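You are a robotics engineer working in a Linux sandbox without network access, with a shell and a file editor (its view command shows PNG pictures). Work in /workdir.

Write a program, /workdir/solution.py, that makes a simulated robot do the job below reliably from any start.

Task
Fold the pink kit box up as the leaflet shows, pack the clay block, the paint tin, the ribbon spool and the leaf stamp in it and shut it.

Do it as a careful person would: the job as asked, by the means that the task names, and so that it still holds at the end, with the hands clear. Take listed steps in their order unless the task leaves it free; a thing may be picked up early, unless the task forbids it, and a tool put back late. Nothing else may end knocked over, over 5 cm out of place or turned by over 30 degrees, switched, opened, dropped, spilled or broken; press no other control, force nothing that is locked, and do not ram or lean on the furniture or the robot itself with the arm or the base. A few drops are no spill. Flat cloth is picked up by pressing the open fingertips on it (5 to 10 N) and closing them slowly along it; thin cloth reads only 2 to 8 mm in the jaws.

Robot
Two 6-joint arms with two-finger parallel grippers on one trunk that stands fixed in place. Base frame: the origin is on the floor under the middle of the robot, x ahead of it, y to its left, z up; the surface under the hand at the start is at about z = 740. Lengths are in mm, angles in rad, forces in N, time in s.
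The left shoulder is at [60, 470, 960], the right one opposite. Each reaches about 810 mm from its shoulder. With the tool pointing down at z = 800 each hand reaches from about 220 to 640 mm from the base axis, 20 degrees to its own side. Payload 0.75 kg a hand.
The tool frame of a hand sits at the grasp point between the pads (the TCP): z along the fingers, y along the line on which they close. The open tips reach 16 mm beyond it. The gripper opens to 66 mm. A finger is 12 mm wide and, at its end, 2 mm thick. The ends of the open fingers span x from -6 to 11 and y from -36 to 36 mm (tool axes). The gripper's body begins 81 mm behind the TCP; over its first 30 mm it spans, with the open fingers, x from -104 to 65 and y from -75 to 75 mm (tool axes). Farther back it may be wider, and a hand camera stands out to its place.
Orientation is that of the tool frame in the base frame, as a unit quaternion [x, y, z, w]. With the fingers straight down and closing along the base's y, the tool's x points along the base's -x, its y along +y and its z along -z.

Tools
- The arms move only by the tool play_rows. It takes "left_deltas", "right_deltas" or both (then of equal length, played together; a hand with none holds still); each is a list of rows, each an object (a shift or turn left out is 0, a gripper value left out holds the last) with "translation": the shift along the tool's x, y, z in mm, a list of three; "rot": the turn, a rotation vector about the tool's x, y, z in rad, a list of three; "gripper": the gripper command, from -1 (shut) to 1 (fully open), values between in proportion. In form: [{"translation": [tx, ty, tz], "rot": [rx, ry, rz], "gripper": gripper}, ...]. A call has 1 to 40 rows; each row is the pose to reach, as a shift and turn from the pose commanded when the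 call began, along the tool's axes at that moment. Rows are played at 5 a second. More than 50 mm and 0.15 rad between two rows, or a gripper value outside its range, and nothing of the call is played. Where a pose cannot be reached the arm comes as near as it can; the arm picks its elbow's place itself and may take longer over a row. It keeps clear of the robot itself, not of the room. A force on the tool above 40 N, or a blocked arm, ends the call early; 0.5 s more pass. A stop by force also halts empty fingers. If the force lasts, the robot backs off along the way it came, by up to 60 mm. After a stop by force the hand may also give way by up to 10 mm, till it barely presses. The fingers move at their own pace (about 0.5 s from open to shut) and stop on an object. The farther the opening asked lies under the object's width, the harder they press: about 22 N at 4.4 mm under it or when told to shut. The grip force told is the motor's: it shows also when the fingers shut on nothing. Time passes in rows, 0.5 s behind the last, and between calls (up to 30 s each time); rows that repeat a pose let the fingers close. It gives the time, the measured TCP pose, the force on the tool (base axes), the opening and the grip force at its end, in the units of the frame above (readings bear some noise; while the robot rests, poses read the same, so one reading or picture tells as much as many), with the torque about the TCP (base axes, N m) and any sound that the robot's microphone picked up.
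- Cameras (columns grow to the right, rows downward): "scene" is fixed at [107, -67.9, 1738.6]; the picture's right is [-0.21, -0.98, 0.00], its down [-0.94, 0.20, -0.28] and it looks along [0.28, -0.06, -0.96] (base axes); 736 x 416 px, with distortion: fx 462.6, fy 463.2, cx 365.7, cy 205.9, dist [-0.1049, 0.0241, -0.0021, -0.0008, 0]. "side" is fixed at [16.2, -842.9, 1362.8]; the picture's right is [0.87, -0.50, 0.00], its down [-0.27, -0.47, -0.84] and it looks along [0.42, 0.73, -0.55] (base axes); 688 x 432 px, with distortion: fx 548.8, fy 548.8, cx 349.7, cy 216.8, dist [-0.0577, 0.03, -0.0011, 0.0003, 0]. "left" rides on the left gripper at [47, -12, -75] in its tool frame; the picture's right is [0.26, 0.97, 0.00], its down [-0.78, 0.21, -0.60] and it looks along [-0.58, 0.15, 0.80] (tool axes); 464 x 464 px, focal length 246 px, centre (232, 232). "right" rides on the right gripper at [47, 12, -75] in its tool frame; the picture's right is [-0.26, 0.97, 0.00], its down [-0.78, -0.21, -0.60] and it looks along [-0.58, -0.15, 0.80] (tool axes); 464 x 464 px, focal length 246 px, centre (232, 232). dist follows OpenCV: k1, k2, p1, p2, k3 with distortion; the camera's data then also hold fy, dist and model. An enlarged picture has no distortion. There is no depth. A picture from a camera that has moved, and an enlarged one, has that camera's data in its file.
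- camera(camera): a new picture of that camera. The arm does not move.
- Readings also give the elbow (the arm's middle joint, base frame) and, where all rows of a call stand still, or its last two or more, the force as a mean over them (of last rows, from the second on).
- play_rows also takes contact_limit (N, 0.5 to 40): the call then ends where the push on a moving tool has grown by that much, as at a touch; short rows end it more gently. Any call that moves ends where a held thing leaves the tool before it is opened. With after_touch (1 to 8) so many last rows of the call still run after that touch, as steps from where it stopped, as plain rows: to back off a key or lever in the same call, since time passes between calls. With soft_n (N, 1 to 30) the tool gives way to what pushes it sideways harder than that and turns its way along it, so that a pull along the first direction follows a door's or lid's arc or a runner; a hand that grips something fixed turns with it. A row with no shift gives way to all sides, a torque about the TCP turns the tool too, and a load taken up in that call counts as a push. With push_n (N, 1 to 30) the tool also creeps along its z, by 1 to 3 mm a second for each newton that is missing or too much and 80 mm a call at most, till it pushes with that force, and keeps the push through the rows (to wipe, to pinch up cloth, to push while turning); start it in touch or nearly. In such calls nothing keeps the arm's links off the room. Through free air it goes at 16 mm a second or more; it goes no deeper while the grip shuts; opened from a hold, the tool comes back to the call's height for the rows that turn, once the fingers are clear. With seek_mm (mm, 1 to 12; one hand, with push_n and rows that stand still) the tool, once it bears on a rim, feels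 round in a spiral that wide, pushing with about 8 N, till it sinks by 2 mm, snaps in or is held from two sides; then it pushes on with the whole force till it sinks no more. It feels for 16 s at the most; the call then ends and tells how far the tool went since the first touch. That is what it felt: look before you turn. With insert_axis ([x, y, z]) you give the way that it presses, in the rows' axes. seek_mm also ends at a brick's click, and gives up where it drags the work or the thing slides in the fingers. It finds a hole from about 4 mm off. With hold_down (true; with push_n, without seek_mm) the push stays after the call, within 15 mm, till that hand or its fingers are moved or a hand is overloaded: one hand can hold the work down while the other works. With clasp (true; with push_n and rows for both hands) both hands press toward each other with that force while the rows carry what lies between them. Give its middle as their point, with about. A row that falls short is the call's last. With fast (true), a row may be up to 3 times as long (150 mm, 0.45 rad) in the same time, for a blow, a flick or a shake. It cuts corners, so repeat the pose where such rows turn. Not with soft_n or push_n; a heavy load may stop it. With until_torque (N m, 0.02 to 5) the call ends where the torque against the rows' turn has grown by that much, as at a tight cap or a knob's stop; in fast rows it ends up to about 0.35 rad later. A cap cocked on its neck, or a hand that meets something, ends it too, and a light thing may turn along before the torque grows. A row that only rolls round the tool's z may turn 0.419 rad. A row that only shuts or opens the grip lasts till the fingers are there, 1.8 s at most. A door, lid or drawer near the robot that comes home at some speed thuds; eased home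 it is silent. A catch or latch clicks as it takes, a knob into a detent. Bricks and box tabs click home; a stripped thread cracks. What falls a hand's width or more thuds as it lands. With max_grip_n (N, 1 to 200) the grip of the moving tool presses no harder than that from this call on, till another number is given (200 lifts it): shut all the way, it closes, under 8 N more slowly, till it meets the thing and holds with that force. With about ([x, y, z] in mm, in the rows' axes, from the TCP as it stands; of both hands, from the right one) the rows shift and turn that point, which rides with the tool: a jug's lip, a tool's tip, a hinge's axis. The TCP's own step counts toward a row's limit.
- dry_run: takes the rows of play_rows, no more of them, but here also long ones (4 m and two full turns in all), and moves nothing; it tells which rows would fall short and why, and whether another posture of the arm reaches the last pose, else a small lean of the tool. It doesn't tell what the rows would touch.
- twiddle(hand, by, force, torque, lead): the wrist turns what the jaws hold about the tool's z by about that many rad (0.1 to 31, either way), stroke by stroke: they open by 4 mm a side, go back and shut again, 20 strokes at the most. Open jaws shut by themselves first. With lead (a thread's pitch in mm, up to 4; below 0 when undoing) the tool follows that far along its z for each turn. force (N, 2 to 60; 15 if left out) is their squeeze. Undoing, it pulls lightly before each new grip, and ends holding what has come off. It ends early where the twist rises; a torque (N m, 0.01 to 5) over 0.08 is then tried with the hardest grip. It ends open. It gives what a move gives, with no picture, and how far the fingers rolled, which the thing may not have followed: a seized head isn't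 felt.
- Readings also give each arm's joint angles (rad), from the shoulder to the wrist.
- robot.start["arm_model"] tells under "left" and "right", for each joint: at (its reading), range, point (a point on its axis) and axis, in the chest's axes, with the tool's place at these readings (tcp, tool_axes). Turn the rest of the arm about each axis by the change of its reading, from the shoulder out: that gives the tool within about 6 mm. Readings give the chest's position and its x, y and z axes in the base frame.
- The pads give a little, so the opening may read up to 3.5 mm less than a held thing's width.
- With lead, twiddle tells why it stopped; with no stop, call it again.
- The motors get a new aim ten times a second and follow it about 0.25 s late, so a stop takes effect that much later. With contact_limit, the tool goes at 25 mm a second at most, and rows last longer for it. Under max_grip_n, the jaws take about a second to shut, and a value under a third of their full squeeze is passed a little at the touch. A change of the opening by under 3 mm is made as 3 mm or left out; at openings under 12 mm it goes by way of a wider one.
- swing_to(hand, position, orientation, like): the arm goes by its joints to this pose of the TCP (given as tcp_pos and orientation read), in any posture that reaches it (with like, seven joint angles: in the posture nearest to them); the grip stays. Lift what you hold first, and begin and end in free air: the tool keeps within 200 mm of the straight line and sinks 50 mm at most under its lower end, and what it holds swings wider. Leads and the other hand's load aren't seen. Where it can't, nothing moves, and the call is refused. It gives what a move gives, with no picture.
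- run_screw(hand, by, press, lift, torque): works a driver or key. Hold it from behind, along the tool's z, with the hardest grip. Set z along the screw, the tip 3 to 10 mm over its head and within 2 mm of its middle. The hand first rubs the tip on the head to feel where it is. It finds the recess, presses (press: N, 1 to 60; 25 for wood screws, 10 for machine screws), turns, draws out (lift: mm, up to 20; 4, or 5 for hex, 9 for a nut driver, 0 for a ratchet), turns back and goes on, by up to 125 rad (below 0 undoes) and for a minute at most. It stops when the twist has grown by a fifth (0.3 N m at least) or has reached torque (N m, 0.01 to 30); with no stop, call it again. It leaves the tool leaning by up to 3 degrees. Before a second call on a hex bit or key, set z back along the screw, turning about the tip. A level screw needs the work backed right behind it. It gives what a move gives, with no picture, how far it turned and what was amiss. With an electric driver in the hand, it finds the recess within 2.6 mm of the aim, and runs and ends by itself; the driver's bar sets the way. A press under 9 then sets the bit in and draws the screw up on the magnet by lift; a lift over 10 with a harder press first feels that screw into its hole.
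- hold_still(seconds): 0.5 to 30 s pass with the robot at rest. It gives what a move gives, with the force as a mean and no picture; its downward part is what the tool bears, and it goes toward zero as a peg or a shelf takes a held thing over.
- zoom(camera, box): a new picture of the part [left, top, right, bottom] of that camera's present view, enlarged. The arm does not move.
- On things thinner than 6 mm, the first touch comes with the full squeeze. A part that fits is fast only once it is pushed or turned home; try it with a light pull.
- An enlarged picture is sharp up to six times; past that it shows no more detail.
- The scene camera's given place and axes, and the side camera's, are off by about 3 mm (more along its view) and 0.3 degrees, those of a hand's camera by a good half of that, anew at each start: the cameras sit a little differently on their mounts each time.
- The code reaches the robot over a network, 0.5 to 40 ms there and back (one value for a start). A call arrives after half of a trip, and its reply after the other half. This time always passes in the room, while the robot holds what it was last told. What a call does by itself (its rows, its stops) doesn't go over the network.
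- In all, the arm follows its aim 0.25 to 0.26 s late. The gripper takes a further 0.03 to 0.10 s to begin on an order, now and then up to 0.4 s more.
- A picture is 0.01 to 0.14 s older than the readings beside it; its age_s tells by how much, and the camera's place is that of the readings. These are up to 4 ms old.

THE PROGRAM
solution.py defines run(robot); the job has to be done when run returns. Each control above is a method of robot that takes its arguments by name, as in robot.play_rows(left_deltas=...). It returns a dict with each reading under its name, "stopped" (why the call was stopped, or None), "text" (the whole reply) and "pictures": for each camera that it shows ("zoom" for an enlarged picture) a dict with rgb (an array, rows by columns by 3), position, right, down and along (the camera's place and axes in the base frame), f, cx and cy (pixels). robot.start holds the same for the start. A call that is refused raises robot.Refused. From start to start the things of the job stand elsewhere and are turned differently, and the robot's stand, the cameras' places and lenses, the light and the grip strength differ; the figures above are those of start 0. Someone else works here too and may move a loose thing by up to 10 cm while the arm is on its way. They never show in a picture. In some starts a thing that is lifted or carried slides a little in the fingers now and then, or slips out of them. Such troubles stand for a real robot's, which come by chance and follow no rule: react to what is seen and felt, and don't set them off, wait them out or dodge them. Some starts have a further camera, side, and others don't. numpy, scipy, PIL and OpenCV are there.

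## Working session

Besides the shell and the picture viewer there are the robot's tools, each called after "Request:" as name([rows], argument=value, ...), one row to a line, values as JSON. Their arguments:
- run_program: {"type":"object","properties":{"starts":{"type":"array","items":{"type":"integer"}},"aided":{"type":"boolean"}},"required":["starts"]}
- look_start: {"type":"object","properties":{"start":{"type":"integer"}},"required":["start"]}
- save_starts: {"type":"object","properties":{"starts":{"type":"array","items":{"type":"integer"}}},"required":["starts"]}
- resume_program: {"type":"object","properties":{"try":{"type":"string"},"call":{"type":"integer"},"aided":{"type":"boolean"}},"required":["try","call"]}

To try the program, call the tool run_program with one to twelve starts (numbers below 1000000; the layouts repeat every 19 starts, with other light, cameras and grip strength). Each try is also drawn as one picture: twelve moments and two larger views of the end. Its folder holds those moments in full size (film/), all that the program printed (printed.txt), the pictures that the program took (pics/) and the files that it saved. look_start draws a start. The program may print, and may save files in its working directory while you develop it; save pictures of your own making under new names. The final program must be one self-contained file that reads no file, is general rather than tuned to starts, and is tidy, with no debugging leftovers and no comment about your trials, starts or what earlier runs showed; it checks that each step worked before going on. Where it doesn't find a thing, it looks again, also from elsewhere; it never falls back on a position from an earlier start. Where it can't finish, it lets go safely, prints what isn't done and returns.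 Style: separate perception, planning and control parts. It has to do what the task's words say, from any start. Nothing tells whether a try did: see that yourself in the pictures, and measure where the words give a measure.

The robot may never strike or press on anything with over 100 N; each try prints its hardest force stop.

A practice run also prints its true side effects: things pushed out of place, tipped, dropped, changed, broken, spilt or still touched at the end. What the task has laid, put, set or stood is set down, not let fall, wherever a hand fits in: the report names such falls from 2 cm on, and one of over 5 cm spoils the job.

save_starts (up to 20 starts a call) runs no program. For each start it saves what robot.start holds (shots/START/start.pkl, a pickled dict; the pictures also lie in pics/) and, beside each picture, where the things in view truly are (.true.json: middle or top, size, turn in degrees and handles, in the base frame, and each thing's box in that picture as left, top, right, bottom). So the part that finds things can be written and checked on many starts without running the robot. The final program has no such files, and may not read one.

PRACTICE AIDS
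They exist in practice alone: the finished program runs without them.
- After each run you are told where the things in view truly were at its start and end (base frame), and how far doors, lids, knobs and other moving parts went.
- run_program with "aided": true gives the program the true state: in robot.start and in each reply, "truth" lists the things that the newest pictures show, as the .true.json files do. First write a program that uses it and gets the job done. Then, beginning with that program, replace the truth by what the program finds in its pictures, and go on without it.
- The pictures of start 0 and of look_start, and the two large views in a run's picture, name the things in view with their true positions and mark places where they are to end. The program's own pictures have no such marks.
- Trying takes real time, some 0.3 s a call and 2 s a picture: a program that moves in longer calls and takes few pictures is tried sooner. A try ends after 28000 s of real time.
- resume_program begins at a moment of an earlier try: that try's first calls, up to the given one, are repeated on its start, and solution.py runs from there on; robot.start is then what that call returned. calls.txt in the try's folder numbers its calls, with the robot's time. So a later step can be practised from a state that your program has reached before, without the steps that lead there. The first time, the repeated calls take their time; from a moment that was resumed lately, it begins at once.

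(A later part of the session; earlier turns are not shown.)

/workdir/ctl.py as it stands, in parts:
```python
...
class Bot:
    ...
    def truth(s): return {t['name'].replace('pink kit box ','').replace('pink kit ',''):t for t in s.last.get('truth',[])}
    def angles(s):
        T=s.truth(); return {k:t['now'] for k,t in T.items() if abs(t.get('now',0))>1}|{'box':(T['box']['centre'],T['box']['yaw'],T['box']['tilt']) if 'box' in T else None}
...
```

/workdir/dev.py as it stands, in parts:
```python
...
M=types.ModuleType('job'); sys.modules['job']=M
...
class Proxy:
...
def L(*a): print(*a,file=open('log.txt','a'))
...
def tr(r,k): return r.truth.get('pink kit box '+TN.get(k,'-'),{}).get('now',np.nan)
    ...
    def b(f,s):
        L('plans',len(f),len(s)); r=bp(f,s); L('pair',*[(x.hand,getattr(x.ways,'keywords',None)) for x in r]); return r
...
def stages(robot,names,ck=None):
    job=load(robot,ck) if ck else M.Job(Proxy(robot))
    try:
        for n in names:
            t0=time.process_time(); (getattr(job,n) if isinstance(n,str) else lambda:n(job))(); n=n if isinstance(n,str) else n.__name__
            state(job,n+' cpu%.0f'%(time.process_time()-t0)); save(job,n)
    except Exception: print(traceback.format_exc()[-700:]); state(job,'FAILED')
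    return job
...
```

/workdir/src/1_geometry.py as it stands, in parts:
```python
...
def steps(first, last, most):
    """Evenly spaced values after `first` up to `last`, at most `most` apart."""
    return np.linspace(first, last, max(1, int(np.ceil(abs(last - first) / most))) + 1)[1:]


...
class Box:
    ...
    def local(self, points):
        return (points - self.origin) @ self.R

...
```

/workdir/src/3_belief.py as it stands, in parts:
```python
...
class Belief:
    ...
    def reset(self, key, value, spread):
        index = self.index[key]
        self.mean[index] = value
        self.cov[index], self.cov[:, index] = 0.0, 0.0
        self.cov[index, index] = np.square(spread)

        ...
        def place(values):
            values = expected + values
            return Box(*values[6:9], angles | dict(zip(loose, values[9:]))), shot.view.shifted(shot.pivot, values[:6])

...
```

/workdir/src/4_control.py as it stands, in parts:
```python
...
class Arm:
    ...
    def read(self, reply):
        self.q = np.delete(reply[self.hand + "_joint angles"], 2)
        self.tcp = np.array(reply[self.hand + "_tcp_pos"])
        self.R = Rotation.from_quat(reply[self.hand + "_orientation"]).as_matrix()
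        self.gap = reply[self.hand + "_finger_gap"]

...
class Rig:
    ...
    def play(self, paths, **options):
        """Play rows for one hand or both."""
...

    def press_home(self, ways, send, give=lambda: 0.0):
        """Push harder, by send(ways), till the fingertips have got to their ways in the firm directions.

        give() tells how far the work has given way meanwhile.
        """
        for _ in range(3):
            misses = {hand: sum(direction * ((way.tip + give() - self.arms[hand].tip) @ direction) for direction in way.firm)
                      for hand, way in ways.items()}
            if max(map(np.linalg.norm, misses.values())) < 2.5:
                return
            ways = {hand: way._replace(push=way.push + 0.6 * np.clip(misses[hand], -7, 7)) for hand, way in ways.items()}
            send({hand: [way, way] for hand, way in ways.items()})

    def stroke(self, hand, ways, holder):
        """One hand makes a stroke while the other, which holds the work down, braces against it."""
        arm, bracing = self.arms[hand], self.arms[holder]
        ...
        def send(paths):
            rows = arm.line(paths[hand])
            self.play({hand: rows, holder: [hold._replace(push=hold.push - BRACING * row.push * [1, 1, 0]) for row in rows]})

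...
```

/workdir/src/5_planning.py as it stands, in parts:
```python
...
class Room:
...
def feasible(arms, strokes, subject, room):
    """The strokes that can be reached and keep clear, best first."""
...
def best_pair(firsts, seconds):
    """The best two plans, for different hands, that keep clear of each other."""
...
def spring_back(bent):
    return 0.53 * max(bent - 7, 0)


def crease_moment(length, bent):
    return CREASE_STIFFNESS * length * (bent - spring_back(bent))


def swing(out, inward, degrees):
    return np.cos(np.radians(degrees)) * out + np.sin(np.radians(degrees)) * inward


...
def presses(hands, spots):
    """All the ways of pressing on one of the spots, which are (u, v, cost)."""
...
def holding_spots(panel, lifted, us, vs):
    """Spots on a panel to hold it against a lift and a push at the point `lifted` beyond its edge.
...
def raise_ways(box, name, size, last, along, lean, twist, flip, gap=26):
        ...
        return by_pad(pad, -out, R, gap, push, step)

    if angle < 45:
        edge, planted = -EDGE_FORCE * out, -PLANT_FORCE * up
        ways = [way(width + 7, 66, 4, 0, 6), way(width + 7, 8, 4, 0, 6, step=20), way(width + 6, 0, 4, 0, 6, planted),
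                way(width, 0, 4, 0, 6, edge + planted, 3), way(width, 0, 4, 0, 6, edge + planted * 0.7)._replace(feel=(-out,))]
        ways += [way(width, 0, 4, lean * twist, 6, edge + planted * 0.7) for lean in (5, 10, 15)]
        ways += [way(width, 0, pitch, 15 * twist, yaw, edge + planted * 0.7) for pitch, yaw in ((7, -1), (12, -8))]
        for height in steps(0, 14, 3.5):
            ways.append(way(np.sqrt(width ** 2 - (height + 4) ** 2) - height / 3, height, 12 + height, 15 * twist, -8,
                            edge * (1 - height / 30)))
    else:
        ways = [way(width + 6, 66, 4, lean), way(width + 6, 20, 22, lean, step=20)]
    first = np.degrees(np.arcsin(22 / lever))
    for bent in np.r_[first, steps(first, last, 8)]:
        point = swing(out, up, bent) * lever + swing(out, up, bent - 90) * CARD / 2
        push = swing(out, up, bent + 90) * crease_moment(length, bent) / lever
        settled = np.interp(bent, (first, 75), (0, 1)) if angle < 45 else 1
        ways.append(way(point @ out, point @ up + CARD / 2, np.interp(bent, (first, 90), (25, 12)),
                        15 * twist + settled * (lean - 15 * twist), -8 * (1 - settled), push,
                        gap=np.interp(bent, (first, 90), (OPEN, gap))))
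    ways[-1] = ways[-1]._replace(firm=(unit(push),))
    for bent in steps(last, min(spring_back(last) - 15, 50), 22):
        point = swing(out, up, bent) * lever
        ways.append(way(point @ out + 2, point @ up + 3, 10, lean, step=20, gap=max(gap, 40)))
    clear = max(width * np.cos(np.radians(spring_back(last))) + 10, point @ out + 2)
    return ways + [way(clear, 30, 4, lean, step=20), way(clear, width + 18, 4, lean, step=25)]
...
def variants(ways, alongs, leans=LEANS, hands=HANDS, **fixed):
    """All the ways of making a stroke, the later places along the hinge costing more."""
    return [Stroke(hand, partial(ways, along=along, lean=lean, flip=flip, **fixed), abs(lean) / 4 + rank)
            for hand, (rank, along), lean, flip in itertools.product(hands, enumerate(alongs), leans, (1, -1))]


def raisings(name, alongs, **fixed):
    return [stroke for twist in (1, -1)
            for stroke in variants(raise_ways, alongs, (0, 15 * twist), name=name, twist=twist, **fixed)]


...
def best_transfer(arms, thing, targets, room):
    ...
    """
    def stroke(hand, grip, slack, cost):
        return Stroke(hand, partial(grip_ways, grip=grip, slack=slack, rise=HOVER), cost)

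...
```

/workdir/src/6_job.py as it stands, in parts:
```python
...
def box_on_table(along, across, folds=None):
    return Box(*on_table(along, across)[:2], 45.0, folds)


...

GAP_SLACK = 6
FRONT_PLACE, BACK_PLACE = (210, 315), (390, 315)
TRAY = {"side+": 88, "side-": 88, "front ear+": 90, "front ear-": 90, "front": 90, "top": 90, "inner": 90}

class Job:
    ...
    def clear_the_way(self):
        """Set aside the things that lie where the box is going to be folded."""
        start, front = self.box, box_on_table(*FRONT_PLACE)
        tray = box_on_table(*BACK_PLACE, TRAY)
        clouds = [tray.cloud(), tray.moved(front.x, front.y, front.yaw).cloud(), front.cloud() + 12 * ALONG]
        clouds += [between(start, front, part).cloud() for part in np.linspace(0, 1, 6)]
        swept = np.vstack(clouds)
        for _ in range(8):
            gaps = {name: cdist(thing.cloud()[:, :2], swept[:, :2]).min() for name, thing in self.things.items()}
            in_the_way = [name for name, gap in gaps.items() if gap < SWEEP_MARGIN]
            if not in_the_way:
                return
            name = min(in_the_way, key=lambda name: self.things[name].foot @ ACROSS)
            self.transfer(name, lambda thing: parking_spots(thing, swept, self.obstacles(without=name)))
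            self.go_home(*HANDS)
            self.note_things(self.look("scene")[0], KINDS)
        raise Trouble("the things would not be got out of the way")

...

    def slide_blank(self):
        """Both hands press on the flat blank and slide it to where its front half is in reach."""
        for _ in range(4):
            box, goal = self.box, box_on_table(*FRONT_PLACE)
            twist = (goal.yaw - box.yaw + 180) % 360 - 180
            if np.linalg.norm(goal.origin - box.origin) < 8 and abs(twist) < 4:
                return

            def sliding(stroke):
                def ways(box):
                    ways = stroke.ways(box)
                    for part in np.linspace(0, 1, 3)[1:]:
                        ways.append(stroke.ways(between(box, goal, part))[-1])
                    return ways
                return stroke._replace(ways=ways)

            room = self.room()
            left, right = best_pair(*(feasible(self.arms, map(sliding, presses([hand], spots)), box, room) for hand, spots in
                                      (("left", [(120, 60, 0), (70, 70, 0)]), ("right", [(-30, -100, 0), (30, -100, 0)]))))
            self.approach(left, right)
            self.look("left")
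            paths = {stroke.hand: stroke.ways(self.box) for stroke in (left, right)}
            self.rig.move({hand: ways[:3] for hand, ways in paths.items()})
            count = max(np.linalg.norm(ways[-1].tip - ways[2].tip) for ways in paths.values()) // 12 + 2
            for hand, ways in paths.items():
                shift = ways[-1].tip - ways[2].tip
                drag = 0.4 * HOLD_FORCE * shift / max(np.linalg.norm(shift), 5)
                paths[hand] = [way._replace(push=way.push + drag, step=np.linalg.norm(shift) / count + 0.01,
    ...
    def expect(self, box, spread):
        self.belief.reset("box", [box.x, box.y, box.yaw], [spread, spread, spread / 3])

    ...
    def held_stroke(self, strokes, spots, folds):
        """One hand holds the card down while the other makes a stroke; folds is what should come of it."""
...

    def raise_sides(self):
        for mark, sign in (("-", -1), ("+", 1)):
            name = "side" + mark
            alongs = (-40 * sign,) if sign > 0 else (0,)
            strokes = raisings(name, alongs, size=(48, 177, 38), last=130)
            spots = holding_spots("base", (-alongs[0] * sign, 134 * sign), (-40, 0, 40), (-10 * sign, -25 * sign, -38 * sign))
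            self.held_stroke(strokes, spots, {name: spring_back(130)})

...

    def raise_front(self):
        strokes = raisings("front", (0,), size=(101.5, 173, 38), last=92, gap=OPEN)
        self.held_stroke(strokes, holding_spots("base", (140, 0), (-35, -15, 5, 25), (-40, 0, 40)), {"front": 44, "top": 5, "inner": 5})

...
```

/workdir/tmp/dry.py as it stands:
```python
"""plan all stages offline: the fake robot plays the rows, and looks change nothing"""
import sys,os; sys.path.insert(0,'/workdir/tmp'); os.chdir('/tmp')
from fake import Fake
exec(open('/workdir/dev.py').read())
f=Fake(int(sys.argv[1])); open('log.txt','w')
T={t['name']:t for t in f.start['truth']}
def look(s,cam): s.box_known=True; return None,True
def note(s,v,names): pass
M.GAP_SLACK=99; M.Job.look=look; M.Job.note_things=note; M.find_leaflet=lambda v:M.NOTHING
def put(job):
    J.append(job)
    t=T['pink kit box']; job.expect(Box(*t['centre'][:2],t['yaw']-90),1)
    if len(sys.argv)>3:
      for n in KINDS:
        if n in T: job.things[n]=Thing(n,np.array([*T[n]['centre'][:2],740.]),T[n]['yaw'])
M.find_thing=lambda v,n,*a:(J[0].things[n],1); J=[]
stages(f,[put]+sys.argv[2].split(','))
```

```bash
cd /workdir && python3 - <<'E'
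p='src/6_job.py'; s=open(p).read()
s=s.replace("FRONT_PLACE, BACK_PLACE = (210, 315), (390, 315)","SIDES_PLACE, FRONT_PLACE, BACK_PLACE = (210, 315), (224, 284), (390, 315)")
s=s.replace("start, front = self.box, box_on_table(*FRONT_PLACE)","start, front = self.box, box_on_table(*SIDES_PLACE)")
s=s.replace('''    def slide_blank(self):
        """Both hands press on the flat blank and slide it to where its front half is in reach."""
        for _ in range(4):
            box, goal = self.box, box_on_table(*FRONT_PLACE)
''','''    def slide_blank(self):
        self.slide(SIDES_PLACE, [(120, 60, 0), (70, 70, 0)], [(-30, -100, 0), (30, -100, 0)])

    def slide_front(self):
        self.slide(FRONT_PLACE, [(45, 35, 0), (120, 40, 0), (160, 40, 0)], [(-50, -40, 0), (-110, -30, 0)])

    def slide(self, place, *spots):
        """The left and right hand press on spots of the flat card and slide it to a place."""
        for _ in range(4):
            box, goal = self.box, box_on_table(*place)
''')
s=s.replace('''            left, right = best_pair(*(feasible(self.arms, map(sliding, presses([hand], spots)), box, room) for hand, spots in
                                      (("left", [(120, 60, 0), (70, 70, 0)]), ("right", [(-30, -100, 0), (30, -100, 0)]))))
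''','''            left, right = best_pair(*(feasible(self.arms, map(sliding, presses([hand], choice)), box, room)
                                      for hand, choice in zip(HANDS, spots)))
''')
s=s.replace('''        self.belief.reset("box", [box.x, box.y, box.yaw], [spread, spread, spread / 3])''','''        self.belief.reset("box", [box.x, box.y, box.yaw], [spread, spread, spread / 3])''')
open(p,'w').write(s)
E
python3 tmp/dry.py 5 slide_blank,raise_sides,fold_front_ears,slide_front,raise_front,roll_front 2>&1 | tail -5; grep -E 'plans|pair' /tmp/log.txt
cat > solution.py <<'E'
exec(open('/workdir/dev.py').read())
def run(robot):
    stages(robot,['raise_sides','fold_front_ears','slide_front','raise_front','roll_front'],'/workdir/runs/022_start5/ck_slide_blank.pkl')
E
```

```text
raise_sides cpu6 #28 t=73 box [210. 315.] 45.0 err [40.2 60.8 -5. ] side+=65/0 side-=65/0
fold_front_ears cpu2 #38 t=109 box [210. 315.] 45.0 err [40.2 60.8 -5. ] side+=65/0 side-=65/0 frontE+=85/-0 frontE-=85/-0
slide_front cpu2 #48 t=129 box [224. 284.] 45.0 err [28.2 92.6 -5. ] side+=65/0 side-=65/0 frontE+=85/-0 frontE-=85/-0
raise_front cpu4 #58 t=154 box [224. 284.] 45.0 err [28.2 92.6 -5. ] front=44/-0 top=5/-0 inner=5/0 side+=65/0 side-=65/0 frontE+=85/-0 frontE-=85/-0
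roll_front cpu1 #64 t=177 box [224. 284.] 45.0 err [28.2 92.6 -5. ] front=90/-0 top=90/-0 inner=90/0 side+=88/0 side-=88/0 frontE+=90/-0 frontE-=90/-0
plans 114 184
pair ('left', None) ('right', None)
plans 4 385
pair ('right', {'along': 0, 'lean': -15, 'flip': 1, 'name': 'side-', 'twist': -1, 'size': (48, 177, 38), 'last': 130}) ('left', {'spot': [40, 10], 'closing': 225, 'pitch': 40, 'lean': 0, 'flip': -1})
plans 12 877
pair ('left', {'along': -40, 'lean': -15, 'flip': -1, 'name': 'side+', 'twist': -1, 'size': (48, 177, 38), 'last': 130}) ('right', {'spot': [40, -25], 'closing': 0, 'pitch': 25, 'lean': 20, 'flip': 1})
plans 2 193
pair ('right', {'along': -6, 'lean': -20, 'flip': -1, 'name': 'front ear-'}) ('left', {'spot': [40, 55], 'closing': 225, 'pitch': 15, 'lean': 0, 'flip': -1})
plans 10 275
pair ('left', {'along': -6, 'lean': 10, 'flip': 1, 'name': 'front ear+'}) ('right', {'spot': [0, -55], 'closing': 0, 'pitch': 0, 'lean': 0, 'flip': 1})
plans 99 152
pair ('left', None) ('right', None)
plans 2 913
pair ('left', {'along': 0, 'lean': 0, 'flip': -1, 'name': 'front', 'twist': 1, 'size': (101.5, 173, 38), 'last': 92, 'gap': 66.0}) ('right', {'spot': [-35, 0], 'closing': 315, 'pitch': 30, 'lean': 0, 'flip': -1})
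plans 3 135
pair ('left', {'along': 0, 'lean': 20, 'flip': -1}) ('right', {'spot': [-60, 0], 'closing': 135, 'pitch': 0, 'lean': -20, 'flip': -1})
```

Request:
resume_program(try="022_start5", call=57, aided=true)

```text
start 5: the program ran to its end; ended at 160 s after 18 calls; force stops 1, the hardest at 40 N; side effects: none; picture: runs/028_start5/film.png
truly, at the start (base frame, mm): pink kit box middle [331.0, -135.0, 741.0], turned 140.0 degrees; clay block middle [491.0, 110.0, 749.0], turned -37.0 degrees; pink kit box inside top [330.0, -136.0, 743.0], turned 140.0 degrees; paint tin middle [553.0, 53.0, 749.0], turned -134.0 degrees; ribbon spool middle [524.0, -193.0, 749.0], turned -118.0 degrees; leaf stamp middle [597.0, -105.0, 749.0], turned -106.0 degrees; pink kit box right front ear middle [323.0, 27.0, 741.0], turned to -0.0 degrees (shut 90.0, open 0.0); pink kit box inner wall middle [441.0, -5.0, 741.0], turned to 0.0 degrees (shut 90.0, open 0.0); pink kit box wall top middle [423.0, -26.0, 741.0], turned to -0.0 degrees (shut 90.0, open 0.0); pink kit box front wall middle [406.0, -46.0, 741.0], turned to -0.0 degrees (shut 90.0, open 0.0); pink kit box right side middle [246.0, -63.0, 741.0], turned to 0.0 degrees (shut 90.0, open 0.0); leaflet middle [489.0, -474.0, 873.0], turned -128.0 degrees; pink kit box left back ear middle [340.0, -294.0, 741.0], turned to 0.0 degrees (shut 90.0, open 0.0); pink kit box left side middle [415.0, -206.0, 741.0], turned to 0.0 degrees (shut 90.0, open 0.0); pink kit box left front ear middle [491.0, -117.0, 741.0], turned to -0.0 degrees (shut 90.0, open 0.0); pink kit box back wall middle [256.0, -223.0, 741.0], turned to -0.0 degrees (shut 90.0, open 0.0)
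truly, at the end (base frame, mm): pink kit box middle [379.0, -97.0, 742.0], turned 137.0 degrees; clay block middle [521.0, 253.0, 749.0], turned -95.0 degrees; pink kit box inside top [378.0, -98.0, 743.0], turned 137.0 degrees; paint tin middle [592.0, 183.0, 749.0], turned -103.0 degrees; ribbon spool middle [524.0, -193.0, 749.0], turned -118.0 degrees; leaf stamp middle [597.0, -105.0, 749.0], turned -106.0 degrees; pink kit box right side middle [298.0, -22.0, 744.0], turned to 6.8 degrees (shut 90.0, open 0.0); pink kit box left side middle [448.0, -160.0, 765.0], turned to 72.8 degrees (shut 90.0, open 0.0); pink kit box right front ear middle [378.0, 64.0, 744.0], turned to 0.0 degrees (shut 90.0, open 0.0); pink kit box front wall middle [458.0, -12.0, 742.0], turned to 0.4 degrees (shut 90.0, open 0.0); pink kit box left front ear middle [528.0, -74.0, 764.0], turned to -1.1 degrees (shut 90.0, open 0.0); pink kit box wall top middle [476.0, 8.0, 742.0], turned to 0.5 degrees (shut 90.0, open 0.0); pink kit box inner wall middle [495.0, 28.0, 742.0], turned to -0.0 degrees (shut 90.0, open 0.0); pink kit box back wall middle [301.0, -182.0, 742.0], turned to -0.1 degrees (shut 90.0, open 0.0); pink kit box left back ear middle [370.0, -245.0, 764.0], turned to -1.2 degrees (shut 90.0, open 0.0); pink kit box right back ear middle [220.0, -107.0, 744.0], turned to 0.1 degrees (shut 90.0, open 0.0)
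truly, parts that move: pink kit box right front ear turns from 90 (shut) to 0 (open) degrees: -0 at the start, -0 to -0 on the way, 0 at the end; pink kit box inner wall turns from 90 (shut) to 0 (open) degrees: 0 at the start, 0 to 0 on the way, -0 at the end; pink kit box wall top turns from 90 (shut) to 0 (open) degrees: -0 at the start, -0 to 0.6 on the way, 0.5 at the end; pink kit box front wall turns from 90 (shut) to 0 (open) degrees: -0 at the start, -0 to 0.4 on the way, 0.4 at the end; pink kit box right side turns from 90 (shut) to 0 (open) degrees: 0 at the start, 0 to 6.8 on the way, 6.8 at the end; pink kit box left back ear turns from 90 (shut) to 0 (open) degrees: 0 at the start, -2.8 to 0.2 on the way, -1.2 at the end; pink kit box left side turns from 90 (shut) to 0 (open) degrees: 0 at the start, 0 to 135.5 on the way, 72.8 at the end; pink kit box left front ear turns from 90 (shut) to 0 (open) degrees: -0 at the start, -2.8 to 0.1 on the way, -1.1 at the end
Traceback (most recent call last):
  File "<string>", line 60, in stages
  File "ALL", line 1408, in raise_sides
  File "ALL", line 1394, in held_stroke
  File "ALL", line 819, in stroke
  File "ALL", line 814, in send
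  File "<string>", line 40, in p
  File "ALL", line 788, in play
job.Trouble: a move ended early: stopped in row 16 (right hand): the force on the tool passed its limit at 40 N (the readings are from after the stop); the commanded pose is now the measured one

FAILED #75 t=160 box [202.7 317.7] 44.8 err [-11.   15.7  -2.2] side+=0/7 side-=72/73
```

```bash
cd /workdir && cat runs/028_start5/log.txt | cut -c1-230
```

```text
plans 5 334
pair ('right', {'along': 0, 'lean': 0, 'flip': 1, 'name': 'side-', 'twist': -1, 'size': (48, 177, 38), 'last': 130}) ('left', {'spot': [40, 38], 'closing': 225, 'pitch': 40, 'lean': 0, 'flip': -1})
#58 left n=11 tip [243.  280.1] z62.6 miss [ 0.5 -0.2 -2.2] gap 0.0 
#59 right n=12 tip [198.6 425.5] z67.4 miss [-2.3  0.1 -0.9] gap 66.0 
look right 563 0.99 [-0.3  0.1 -0.2] [-0.1  0.  -0. ] [ 0.4 -0.2  0.1]
#61 left n=8 tip [243.4 275.9] z2.1 miss [-2.5  3.3 -0.7] gap 0.0 
#62 right n=10 tip [199.8 420.9] z4.5 miss [-0.2 -0.6  2.2] gap 66.0 left n=10 tip [243.4 276.1] z2.1 miss [-2.3  3.1 -0.7] gap 0.0 
#63 right n=25 tip [203.5 365.1] z34.1 miss [-2.5  2.6 -0. ] gap 26.4 left n=25 tip [242.9 276. ] z2.1 miss [-2.8  2.9 -0.7] gap 0.0 side-=135
#64 right n=2 tip [203.4 365.2] z33.9 miss [-2.5  2.4 -0.3] gap 26.4 left n=2 tip [242.9 276. ] z2.0 miss [-2.8  2.9 -0.7] gap 0.0 side-=136 frontE-=-3 backE-=-3
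#65 right n=2 tip [203.4 365.7] z34.3 miss [-2.1  2.1  0.1] gap 26.4 left n=2 tip [243. 276.] z1.9 miss [-2.7  2.9 -0.8] gap 0.0 side-=135 frontE-=-2 backE-=-2
#66 right n=9 tip [203.2 403.5] z66.0 miss [ 0.8 -1.4 -2.3] gap 65.6 left n=9 tip [243.  276.1] z2.0 miss [-2.6  2.9 -0.8] gap 0.0 side-=73
#67 left n=8 tip [242.3 274.5] z61.2 miss [-1.6  0.6 -2.8] gap 0.0 side-=73
look right 280 0.93 [ 0. -0. -0.] [-0.  0.  0.] [-1.   1.  -0.9  6.6]
look scene 280 0.96 [0.  0.1 0. ] [-0. -0.  0.] [ 0.2 -1.   0.3  0.4]
plans 12 857
pair ('left', {'along': -40, 'lean': -15, 'flip': -1, 'name': 'side+', 'twist': -1, 'size': (48, 177, 38), 'last': 130}) ('right', {'spot': [40, -25], 'closing': 0, 'pitch': 25, 'lean': 20, 'flip': 1})
#70 right n=15 tip [242.2 343.9] z65.2 miss [ 0.6 -0.8 -1.6] gap 0.0 side-=73
#71 left n=13 tip [246.5 208.2] z67.8 miss [-0.1  0.3 -0.5] gap 66.0 side-=73
look left 578 0.91 [-0.2  0.  -0.5] [-0.   0.1 -0.1] [0.1 0.2 0.1 0. ]
#73 right n=8 tip [239.8 344.6] z6.0 miss [-0.8 -3.3  1.3] gap 0.0 side-=73
#74 left n=10 tip [247.6 217.8] z3.3 miss [ 2.4 -0.9  1. ] gap 66.0 right n=10 tip [239.9 345. ] z5.9 miss [-0.3 -3.5  1.2] gap 0.0 side-=73
#75 left n=25 tip [235.9 219.5] z22.5 miss [0.4 0.1 0.7] gap 48.8 right n=25 tip [243.4 351.9] z8.9 miss [-0.1 -0.   0.6] gap 0.0 side-=73 side+=7
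```

```bash
cd /workdir && cat sheet.py; ls runs/028_start5 runs/028_start5/film; tail -8 runs/028_start5/calls.txt
```

```text
import sys,glob,os
from PIL import Image, ImageDraw
run=sorted(glob.glob('runs/*'+(sys.argv[1] if sys.argv[1]!='-' else '')+'*'))[-1] if not os.path.isdir(sys.argv[1]) else sys.argv[1]
fs=[f for f in sorted(glob.glob(run+'/pics/*.png')) if not os.path.basename(f).startswith('000')]
sel=eval('fs'+sys.argv[2]) if len(sys.argv)>2 else fs
H=int(sys.argv[3]) if len(sys.argv)>3 else 380
ims=[]
for f in sel:
    im=Image.open(f).convert('RGB'); im=im.resize((im.width*H//im.height,H)); ImageDraw.Draw(im).text((3,3),os.path.basename(f)[:-4],fill='yellow'); ims.append(im)
rows=[[]]
for im in ims:
    if sum(i.width for i in rows[-1])+im.width>1560: rows.append([])
    rows[-1].append(im)
W=Image.new('RGB',(max(sum(i.width for i in r) for r in rows),H*len(rows)))
for k,r in enumerate(rows):
    x=0
    for im in r: W.paste(im,(x,k*H)); x+=im.width
W.save('tmp/a.png'); print(run,len(fs))
runs/028_start5:
calls.txt
film
film.png
log.txt
pics
printed.txt
solution.py

runs/028_start5/film:
00_116s.png
01_116s.png
02_116s.png
03_123s.png
04_134s.png
05_134s.png
06_141s.png
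07_141s.png
08_148s.png
09_157s.png
10_157s.png
11_160s.png
68 140.4 s camera
69 140.6 s camera
70 148.3 s play_rows
71 151.4 s play_rows
72 151.5 s camera
73 153.8 s play_rows
74 156.6 s play_rows
75 160.2 s play_rows
```

View /workdir/runs/028_start5/film.png

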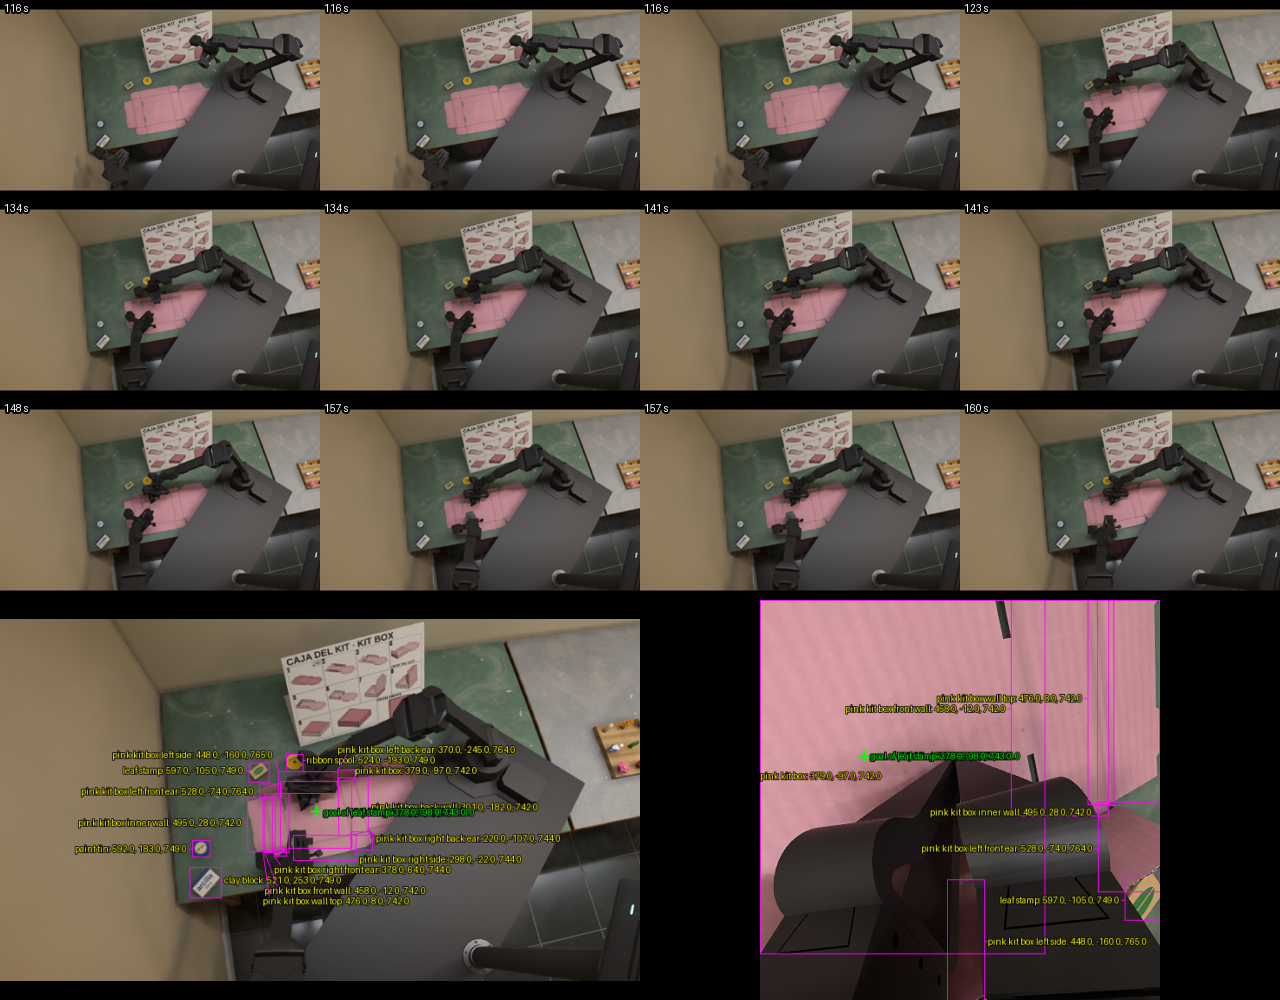

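```bash
cd /workdir && cat >> dev.py <<'E'
def trace(job,names,chunk=1):
    """from now on strokes run in short calls and are logged"""
    r=job.rig.robot; stroke=M.Rig.stroke.__wrapped__ if hasattr(M.Rig.stroke,'__wrapped__') else M.Rig.stroke; play=M.Rig.play; ctx={}
    def s(rig,hand,ways,holder):
        ctx.update(hand=hand,holder=holder,box=job.box,c0=np.array(r.truth['pink kit box']['centre']),h0=rig.arms[holder].tip,y0=r.truth['pink kit box']['yaw'])
        def p(rig,paths,**k):
            for i in range(0,len(paths[hand]),chunk):
                play(rig,{h:x[i:i+chunk] for h,x in paths.items()},**k); A=rig.arms[hand]; b=ctx['box']; t=r.truth['pink kit box']
                L('T cmd',b.local(A.goal.tip),'push',A.goal.push@b.R,'miss',(A.tip-A.goal.tip)@b.R,'gap %.0f/%.0f'%(A.aim.gap,A.gap),' '.join('%.1f'%tr(r,n) for n in names),'H',(rig.arms[holder].tip-ctx['h0'])@b.R,'box',(t['centre']-ctx['c0'])@b.R,'%.0f'%(t['yaw']-ctx['y0']),'F %.0f %.0f'%tuple(np.linalg.norm(r.last[h+'_wrist_force']) for h in (hand,holder)))
        M.Rig.play=p
        try: stroke(rig,hand,ways,holder)
        finally: M.Rig.play=play
    s.__wrapped__=stroke; M.Rig.stroke=s
def untrace(job): M.Rig.stroke=M.Rig.stroke.__wrapped__
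E
python3 - <<'E'
p='/workdir/src/6_job.py'; s=open(p).read()
a=s.index("    def raise_sides(self):"); b=s.index("    def raise_front")
s=s[:a]+'''    def raise_side(self, mark):
        name, sign = "side" + mark, SIGN[mark]
        u = 40 if sign > 0 else 0
        strokes = raisings(name, (-u * sign,), size=(48, 177, 38), last=130)
        spots = holding_spots("base", (u, 134 * sign), (-40, 0, 40), (-10 * sign, -25 * sign, -38 * sign))
        self.held_stroke(strokes, spots, {name: spring_back(130)})

    def fold_front_ear(self, mark):
        name, sign = "front ear" + mark, SIGN[mark]
        strokes = variants(ear_ways, (-6,), LEANS[:5], name=name)
        self.held_stroke(strokes, [(u, -sign * v, 0) for u in (40, 0) for v in (30, 55)],
                         {name: 85, "side" + mark: self.box.angles["side" + mark]})

'''+s[b:]
s=s.replace("GAP_SLACK = 6\n",'GAP_SLACK = 6\nSIGN = {"+": 1, "-": -1}\n')
open(p,'w').write(s)
p='/workdir/dev.py'; s=open(p).read()
s=s.replace("(getattr(job,n) if isinstance(n,str) else lambda:n(job))()","(getattr(job,n.split(':')[0])(*n.split(':')[1:]) if isinstance(n,str) else n(job))").replace("n=n if isinstance(n,str) else n.__name__","n=n.replace(':','') if isinstance(n,str) else n.__name__")
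open(p,'w').write(s)
E
cat > solution.py <<'E'
exec(open('/workdir/dev.py').read())
def t(job): trace(job,['side+'],2)
def run(robot):
    stages(robot,['raise_side:-',t,'raise_side:+'],'/workdir/runs/022_start5/ck_slide_blank.pkl')
E
```

```text
(no output)
```

Request:
resume_program(try="022_start5", call=57, aided=true)

```text
start 5: the program ran to its end; ended at 180 s after 43 calls; force stops 0; side effects: none; picture: runs/029_start5/film.png
truly, at the start (base frame, mm): pink kit box middle [331.0, -135.0, 741.0], turned 140.0 degrees; clay block middle [491.0, 110.0, 749.0], turned -37.0 degrees; pink kit box inside top [330.0, -136.0, 743.0], turned 140.0 degrees; paint tin middle [553.0, 53.0, 749.0], turned -134.0 degrees; ribbon spool middle [524.0, -193.0, 749.0], turned -118.0 degrees; leaf stamp middle [597.0, -105.0, 749.0], turned -106.0 degrees; pink kit box right front ear middle [323.0, 27.0, 741.0], turned to -0.0 degrees (shut 90.0, open 0.0); pink kit box inner wall middle [441.0, -5.0, 741.0], turned to 0.0 degrees (shut 90.0, open 0.0); pink kit box wall top middle [423.0, -26.0, 741.0], turned to -0.0 degrees (shut 90.0, open 0.0); pink kit box front wall middle [406.0, -46.0, 741.0], turned to -0.0 degrees (shut 90.0, open 0.0); pink kit box right side middle [246.0, -63.0, 741.0], turned to 0.0 degrees (shut 90.0, open 0.0); leaflet middle [489.0, -474.0, 873.0], turned -128.0 degrees; pink kit box left back ear middle [340.0, -294.0, 741.0], turned to 0.0 degrees (shut 90.0, open 0.0); pink kit box left side middle [415.0, -206.0, 741.0], turned to 0.0 degrees (shut 90.0, open 0.0); pink kit box left front ear middle [491.0, -117.0, 741.0], turned to -0.0 degrees (shut 90.0, open 0.0); pink kit box back wall middle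 [256.0, -223.0, 741.0], turned to -0.0 degrees (shut 90.0, open 0.0)
truly, at the end (base frame, mm): pink kit box middle [373.0, -91.0, 741.0], turned 136.0 degrees; clay block middle [521.0, 253.0, 749.0], turned -95.0 degrees; pink kit box inside top [371.0, -92.0, 743.0], turned 136.0 degrees; paint tin middle [592.0, 183.0, 749.0], turned -103.0 degrees; ribbon spool middle [524.0, -193.0, 749.0], turned -118.0 degrees; leaf stamp middle [597.0, -105.0, 749.0], turned -106.0 degrees; pink kit box right side middle [303.0, -24.0, 763.0], turned to 64.4 degrees (shut 90.0, open 0.0); pink kit box left side middle [440.0, -155.0, 765.0], turned to 72.9 degrees (shut 90.0, open 0.0); pink kit box right front ear middle [384.0, 61.0, 763.0], turned to 0.0 degrees (shut 90.0, open 0.0); pink kit box left front ear middle [522.0, -71.0, 764.0], turned to -1.2 degrees (shut 90.0, open 0.0); pink kit box front wall middle [453.0, -7.0, 742.0], turned to 0.3 degrees (shut 90.0, open 0.0); pink kit box wall top middle [472.0, 13.0, 742.0], turned to 0.6 degrees (shut 90.0, open 0.0); pink kit box inner wall middle [490.0, 32.0, 742.0], turned to -0.0 degrees (shut 90.0, open 0.0); pink kit box left back ear middle [361.0, -239.0, 764.0], turned to -1.3 degrees (shut 90.0, open 0.0); pink kit box back wall middle [293.0, -174.0, 741.0], turned to 0.0 degrees (shut 90.0, open 0.0); pink kit box right back ear middle [223.0, -107.0, 763.0], turned to 0.1 degrees (shut 90.0, open 0.0)
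truly, parts that move: pink kit box right front ear turns from 90 (shut) to 0 (open) degrees: -0 at the start, -0 to -0 on the way, 0 at the end; pink kit box inner wall turns from 90 (shut) to 0 (open) degrees: 0 at the start, 0 to 0 on the way, -0 at the end; pink kit box wall top turns from 90 (shut) to 0 (open) degrees: -0 at the start, -0 to 0.6 on the way, 0.6 at the end; pink kit box front wall turns from 90 (shut) to 0 (open) degrees: -0 at the start, -0 to 0.3 on the way, 0.3 at the end; pink kit box right side turns from 90 (shut) to 0 (open) degrees: 0 at the start, 0 to 127.1 on the way, 64.4 at the end; pink kit box left back ear turns from 90 (shut) to 0 (open) degrees: 0 at the start, -2.8 to 0.2 on the way, -1.3 at the end; pink kit box left side turns from 90 (shut) to 0 (open) degrees: 0 at the start, 0 to 135.5 on the way, 72.9 at the end; pink kit box left front ear turns from 90 (shut) to 0 (open) degrees: -0 at the start, -2.8 to 0.1 on the way, -1.2 at the end
raise_side- cpu2 #69 t=140 box [202.3 317.7] 44.5 err [-0.3  3.4 -0.5] side-=72/73
t cpu0 #69 t=140 box [202.3 317.7] 44.5 err [-0.3  3.4 -0.5] side-=72/73
raise_side+ cpu5 #100 t=180 box [202.4 324.3] 46.2 err [-0.6  4.8  0.2] side+=65/64 side-=72/73
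```

```bash
cd /workdir && grep -E '^(T|pair)' runs/029_start5/log.txt | cut -c1-200
```

```text
pair ('right', {'along': 0, 'lean': 0, 'flip': 1, 'name': 'side-', 'twist': -1, 'size': (48, 177, 38), 'last': 130}) ('left', {'spot': [40, 38], 'closing': 225, 'pitch': 40, 'lean': 0, 'flip': -1})
pair ('left', {'along': -40, 'lean': -15, 'flip': -1, 'name': 'side+', 'twist': -1, 'size': (48, 177, 38), 'last': 130}) ('right', {'spot': [40, -25], 'closing': 0, 'pitch': 25, 'lean': 20, 'flip': 1}
T cmd [ 43.4 109.4  49. ] push [0. 0. 0.] miss [-1.   0.9  1.7] gap 66/66 0.1 H [0. 0. 0.] box [0. 0. 0.] 0 F 4 24
T cmd [ 43.4 109.4  10.3] push [0. 0. 0.] miss [-1.1  0.7  1.4] gap 66/66 0.1 H [0. 0. 0.] box [0. 0. 0.] 0 F 3 24
T cmd [ 43.4 108.4   2.3] push [ 0.  0. -6.] miss [-0.5  3.  -1.4] gap 66/66 0.1 H [ 0.1 -0.1 -0. ] box [0. 0. 0.] 0 F 11 23
T cmd [ 43.4 104.4   2.3] push [-0.  -9.3 -6. ] miss [ 2.6 -4.  -0.4] gap 66/66 -0.0 H [ 0.2 -0.   0. ] box [0. 0. 0.] 0 F 14 23
T cmd [ 43.4 102.4   2.3] push [  0.  -14.   -4.2] miss [ 1.9 -2.6  1.1] gap 66/66 1.8 H [ 0.2 -0.3 -0.1] box [0. 0. 0.] 0 F 22 25
T cmd [43.4 99.7  3.3] push [  0.  -14.   -4.2] miss [ 1.3 -1.2 -0.6] gap 66/66 1.8 H [ 0.3 -1.1 -0.1] box [ 0.  -1.4  0. ] 0 F 4 23
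T cmd [41.4 99.5  4.7] push [  0.  -14.   -4.2] miss [ 1.1 -1.5 -1.2] gap 66/66 3.0 H [ 0.3 -1.2 -0.1] box [ 0.  -1.4  0. ] 0 F 4 23
T cmd [ 37.5 100.2   7. ] push [  0.  -14.   -4.2] miss [ 1.5 -1.5 -0.7] gap 66/66 3.1 H [ 0.3 -1.3 -0.1] box [ 0.  -1.4  0. ] 0 F 3 25
T cmd [35.6 99.9 13.8] push [  0.  -12.4   0. ] miss [ 1.7 -0.2 -4.6] gap 66/66 3.3 H [ 0.3 -1.3 -0.1] box [ 0.  -1.4  0. ] 0 F 4 23
T cmd [35.8 97.4 24.6] push [ 0.  -9.1  0. ] miss [ 1.8  3.5 -9.3] gap 66/66 6.1 H [ 0.3 -1.3  0. ] box [-0.7 -2.1  0. ] 0 F 7 24
T cmd [35.9 91.7 33.7] push [ 0.  -4.7  1.3] miss [  1.1   9.2 -15.7] gap 66/66 8.3 H [ 0.3 -1.6  0. ] box [ 0.  -2.8  0. ] 0 F 14 24
T cmd [36.9 86.3 39.7] push [-0.  -2.6  2.7] miss [  0.   11.8 -14.4] gap 60/62 19.9 H [ 0.4 -3.  -0.1] box [ 0.  -4.2  0. ] 1 F 21 27
T cmd [38.7 82.6 42.8] push [-0.  -4.2  2.5] miss [-1.1  2.2 -2.1] gap 49/50 50.5 H [ 1.  -6.4 -0.3] box [ 0.1 -8.5  0. ] 1 F 16 24
T cmd [40.  77.7 44.2] push [-0.  -5.9  1.6] miss [-0.6  0.1  0.6] gap 37/38 67.9 H [ 1.1 -6.4 -0.2] box [ 0.1 -8.5  0. ] 1 F 14 24
T cmd [40.  72.5 43.6] push [-0.  -7.2 -0.1] miss [-0.1 -2.4  2.5] gap 26/26 84.8 H [ 1.1 -6.3 -0.2] box [ 0.1 -8.5  0. ] 1 F 12 23
T cmd [40.  62.1 42.5] push [ 0.  -8.  -2.4] miss [ 0.6 -2.7  3.7] gap 26/26 99.7 H [ 1.1 -6.3 -0.2] box [ 0.1 -8.5  0. ] 1 F 14 23
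T cmd [40.  52.5 38.5] push [-0.  -8.1 -5.1] miss [ 1.4 -2.7  2.9] gap 26/26 114.9 H [ 1.2 -6.3 -0.2] box [ 0.1 -8.5  0. ] 1 F 13 24
T cmd [40.  48.1 35.6] push [ 0.  -7.8 -6.5] miss [ 1.6 -1.8  2.3] gap 26/26 122.2 H [ 1.2 -6.2 -0.2] box [ 0.1 -8.5  0. ] 1 F 15 23
T cmd [40.  48.1 35.6] push [-0.  -9.9 -8.3] miss [ 2.1 -4.3 -0.9] gap 26/26 127.1 H [ 1.1 -6.2 -0.2] box [ 0.1 -8.5  0. ] 1 F 13 24
T cmd [40.  51.7 41. ] push [-0.  -3.3 -2.8] miss [ 1.7  0.4 -4.8] gap 35/36 107.7 H [ 1.1 -6.2 -0.2] box [ 0.1 -8.5  0. ] 1 F 5 22
T cmd [40.  66.5 46. ] push [0. 0. 0.] miss [-0.3  0.8 -2.6] gap 40/40 80.0 H [ 1.1 -6.1 -0.1] box [ 0.1 -8.5  0. ] 1 F 13 23
T cmd [40.  90.9 37.1] push [0. 0. 0.] miss [-0.9 -1.3 -1.1] gap 40/40 64.5 H [ 1.1 -6.1 -0.2] box [ 0.1 -8.5  0. ] 1 F 11 23
T cmd [40.  81.2 33.8] push [0. 0. 0.] miss [-0.1 -0.1  0.3] gap 66/66 64.5 H [ 1.1 -6.1 -0.2] box [ 0.1 -8.5  0. ] 1 F 11 22
T cmd [40.  81.2 69.8] push [0. 0. 0.] miss [ 1.7 -2.   0.3] gap 66/66 64.5 H [ 1.1 -6.1 -0.2] box [ 0.1 -8.5  0. ] 1 F 4 21
```

```bash
cd /workdir && python3 - <<'E'
p='src/4_control.py'; s=open(p).read()
a=s.index("    def press_home"); b=s.index("    def stroke(")
s=s[:a]+'''    def press_home(self, ways, send, give=lambda: 0.0):
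        """Aim farther, by send(ways), till the fingertips have got to their ways in the firm directions.

        give() tells how far the work has given way meanwhile.
        """
        aims = ways
        for _ in range(3):
            misses = {hand: sum(axis * ((way.tip + give() - self.arms[hand].tip) @ axis) for axis in way.firm)
                      for hand, way in ways.items()}
            if max(map(np.linalg.norm, misses.values())) < 2.5:
                return
            aims = {hand: aim._replace(tip=aim.tip + 0.8 * np.clip(misses[hand], -7, 7)) for hand, aim in aims.items()}
            send({hand: [aim, aim] for hand, aim in aims.items()})

'''+s[b:]
open(p,'w').write(s)
p='src/5_planning.py'; s=open(p).read()
a=s.index("        for height in steps(0, 14, 3.5):"); b=s.index("        push = swing(out, up, bent + 90) * crease_moment(length, bent) / lever")
s=s[:a]+'''        for height in steps(0, 21 if width < 60 else 35, 3.5):
            radius = min(width, 50)
            ways.append(way(width - radius + np.sqrt(radius ** 2 - (height + 3) ** 2) - 2, height, min(12 + height / 2, 24),
                            15 * twist, -8, -np.interp(height, (0, 10), (12, 7)) * out))
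            ways[-1] = ways[-1]._replace(firm=(up,) * (round(height) in (7, 21)))
    else:
        ways = [way(width + 6, 66, 4, lean), way(width + 6, 24, 22, lean, step=20)]
    first = 38
    for bent in np.r_[first, steps(first, last, 8)]:
        point = swing(out, up, bent) * (lever + np.interp(bent, (first, 62), (6, 0))) + swing(out, up, bent - 90) * CARD / 2
'''+s[b:]
s=s.replace("np.interp(bent, (first, 90), (25, 12))","np.interp(bent, (first, 90), (24, 12))")
open(p,'w').write(s)
E
cat > solution.py <<'E'
exec(open('/workdir/dev.py').read())
def t(job): trace(job,['side+'],2)
def t2(job): trace(job,['front ear-','side-'],2)
def t3(job): trace(job,['front ear+','side+'],2)
def run(robot):
    stages(robot,['raise_side:-',t,'raise_side:+',t2,'fold_front_ear:-',t3,'fold_front_ear:+'],'/workdir/runs/022_start5/ck_slide_blank.pkl')
E
```

```text
(no output)
```

Request:
resume_program(try="022_start5", call=57, aided=true)

```text
start 5: the program ran to its end; ended at 221 s after 74 calls; force stops 0; side effects: none; picture: runs/030_start5/film.png
truly, at the start (base frame, mm): pink kit box middle [331.0, -135.0, 741.0], turned 140.0 degrees; clay block middle [491.0, 110.0, 749.0], turned -37.0 degrees; pink kit box inside top [330.0, -136.0, 743.0], turned 140.0 degrees; paint tin middle [553.0, 53.0, 749.0], turned -134.0 degrees; ribbon spool middle [524.0, -193.0, 749.0], turned -118.0 degrees; leaf stamp middle [597.0, -105.0, 749.0], turned -106.0 degrees; pink kit box right front ear middle [323.0, 27.0, 741.0], turned to -0.0 degrees (shut 90.0, open 0.0); pink kit box inner wall middle [441.0, -5.0, 741.0], turned to 0.0 degrees (shut 90.0, open 0.0); pink kit box wall top middle [423.0, -26.0, 741.0], turned to -0.0 degrees (shut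 90.0, open 0.0); pink kit box front wall middle [406.0, -46.0, 741.0], turned to -0.0 degrees (shut 90.0, open 0.0); pink kit box right side middle [246.0, -63.0, 741.0], turned to 0.0 degrees (shut 90.0, open 0.0); leaflet middle [489.0, -474.0, 873.0], turned -128.0 degrees; pink kit box left back ear middle [340.0, -294.0, 741.0], turned to 0.0 degrees (shut 90.0, open 0.0); pink kit box left side middle [415.0, -206.0, 741.0], turned to 0.0 degrees (shut 90.0, open 0.0); pink kit box left front ear middle [491.0, -117.0, 741.0], turned to -0.0 degrees (shut 90.0, open 0.0); pink kit box back wall middle [256.0, -223.0, 741.0], turned to -0.0 degrees (shut 90.0, open 0.0)
truly, at the end (base frame, mm): pink kit box middle [358.0, -91.0, 741.0], turned 132.0 degrees; clay block middle [521.0, 253.0, 749.0], turned -95.0 degrees; pink kit box inside top [357.0, -93.0, 743.0], turned 132.0 degrees; paint tin middle [592.0, 183.0, 749.0], turned -103.0 degrees; ribbon spool middle [524.0, -193.0, 749.0], turned -118.0 degrees; leaf stamp middle [597.0, -105.0, 749.0], turned -106.0 degrees; pink kit box left front ear middle [508.0, -83.0, 765.0], turned to -0.6 degrees (shut 90.0, open 0.0); pink kit box left side middle [420.0, -161.0, 765.0], turned to 74.6 degrees (shut 90.0, open 0.0); pink kit box right side middle [285.0, -9.0, 743.0], turned to 3.2 degrees (shut 90.0, open 0.0); pink kit box right front ear middle [373.0, 69.0, 743.0], turned to 0.0 degrees (shut 90.0, open 0.0); pink kit box front wall middle [445.0, -15.0, 742.0], turned to 0.1 degrees (shut 90.0, open 0.0); pink kit box wall top middle [465.0, 4.0, 742.0], turned to -0.4 degrees (shut 90.0, open 0.0); pink kit box inner wall middle [485.0, 22.0, 742.0], turned to 1.2 degrees (shut 90.0, open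 0.0); pink kit box right back ear middle [199.0, -85.0, 743.0], turned to 0.1 degrees (shut 90.0, open 0.0); pink kit box back wall middle [272.0, -168.0, 742.0], turned to 0.1 degrees (shut 90.0, open 0.0); pink kit box left back ear middle [334.0, -238.0, 764.0], turned to -1.2 degrees (shut 90.0, open 0.0)
truly, parts that move: pink kit box right front ear turns from 90 (shut) to 0 (open) degrees: -0 at the start, -0 to -0 on the way, 0 at the end; pink kit box inner wall turns from 90 (shut) to 0 (open) degrees: 0 at the start, 0 to 1.2 on the way, 1.2 at the end; pink kit box wall top turns from 90 (shut) to 0 (open) degrees: -0 at the start, -0.4 to 0.6 on the way, -0.4 at the end; pink kit box front wall turns from 90 (shut) to 0 (open) degrees: -0 at the start, -0.9 to 0.1 on the way, 0.1 at the end; pink kit box right side turns from 90 (shut) to 0 (open) degrees: 0 at the start, 0 to 13.6 on the way, 3.2 at the end; pink kit box left back ear turns from 90 (shut) to 0 (open) degrees: 0 at the start, -3.1 to 0.2 on the way, -1.2 at the end; pink kit box left side turns from 90 (shut) to 0 (open) degrees: 0 at the start, 0 to 135.9 on the way, 74.6 at the end; pink kit box left front ear turns from 90 (shut) to 0 (open) degrees: -0 at the start, -3.2 to 6.2 on the way, -0.6 at the end
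raise_side- cpu2 #73 t=145 box [203.3 318.7] 45.4 err [-0.9  3.4 -0.6] side-=72/73
t cpu0 #73 t=145 box [203.3 318.7] 45.4 err [-0.9  3.4 -0.6] side-=72/73
raise_side+ cpu5 #108 t=188 box [205.1 319.8] 45.7 err [ 0.2  3.9 -0.3] side+=31/3 side-=72/73
t2 cpu0 #108 t=188 box [205.1 319.8] 45.7 err [ 0.2  3.9 -0.3] side+=31/3 side-=72/73
  poor fit right 310 0.47
  poor fit right 278 0.3
fold_front_ear- cpu2 #131 t=221 box [192.5 314.9] 41.5 err [ 0.8  4.4 -0.5] side+=32/3 side-=73/75 frontE-=85/-1
t3 cpu0 #131 t=221 box [192.5 314.9] 41.5 err [ 0.8  4.4 -0.5] side+=32/3 side-=73/75 frontE-=85/-1
Traceback (most recent call last):
  File "<string>", line 60, in stages
  File "ALL", line 1416, in fold_front_ear
  File "ALL", line 1394, in held_stroke
  File "<string>", line 45, in b
  File "ALL", line 923, in best_pair
job.Trouble: the two hands find no room for this step

FAILED #131 t=221 box [192.5 314.9] 41.5 err [ 0.8  4.4 -0.5] side+=32/3 side-=73/75 frontE-=85/-1
```

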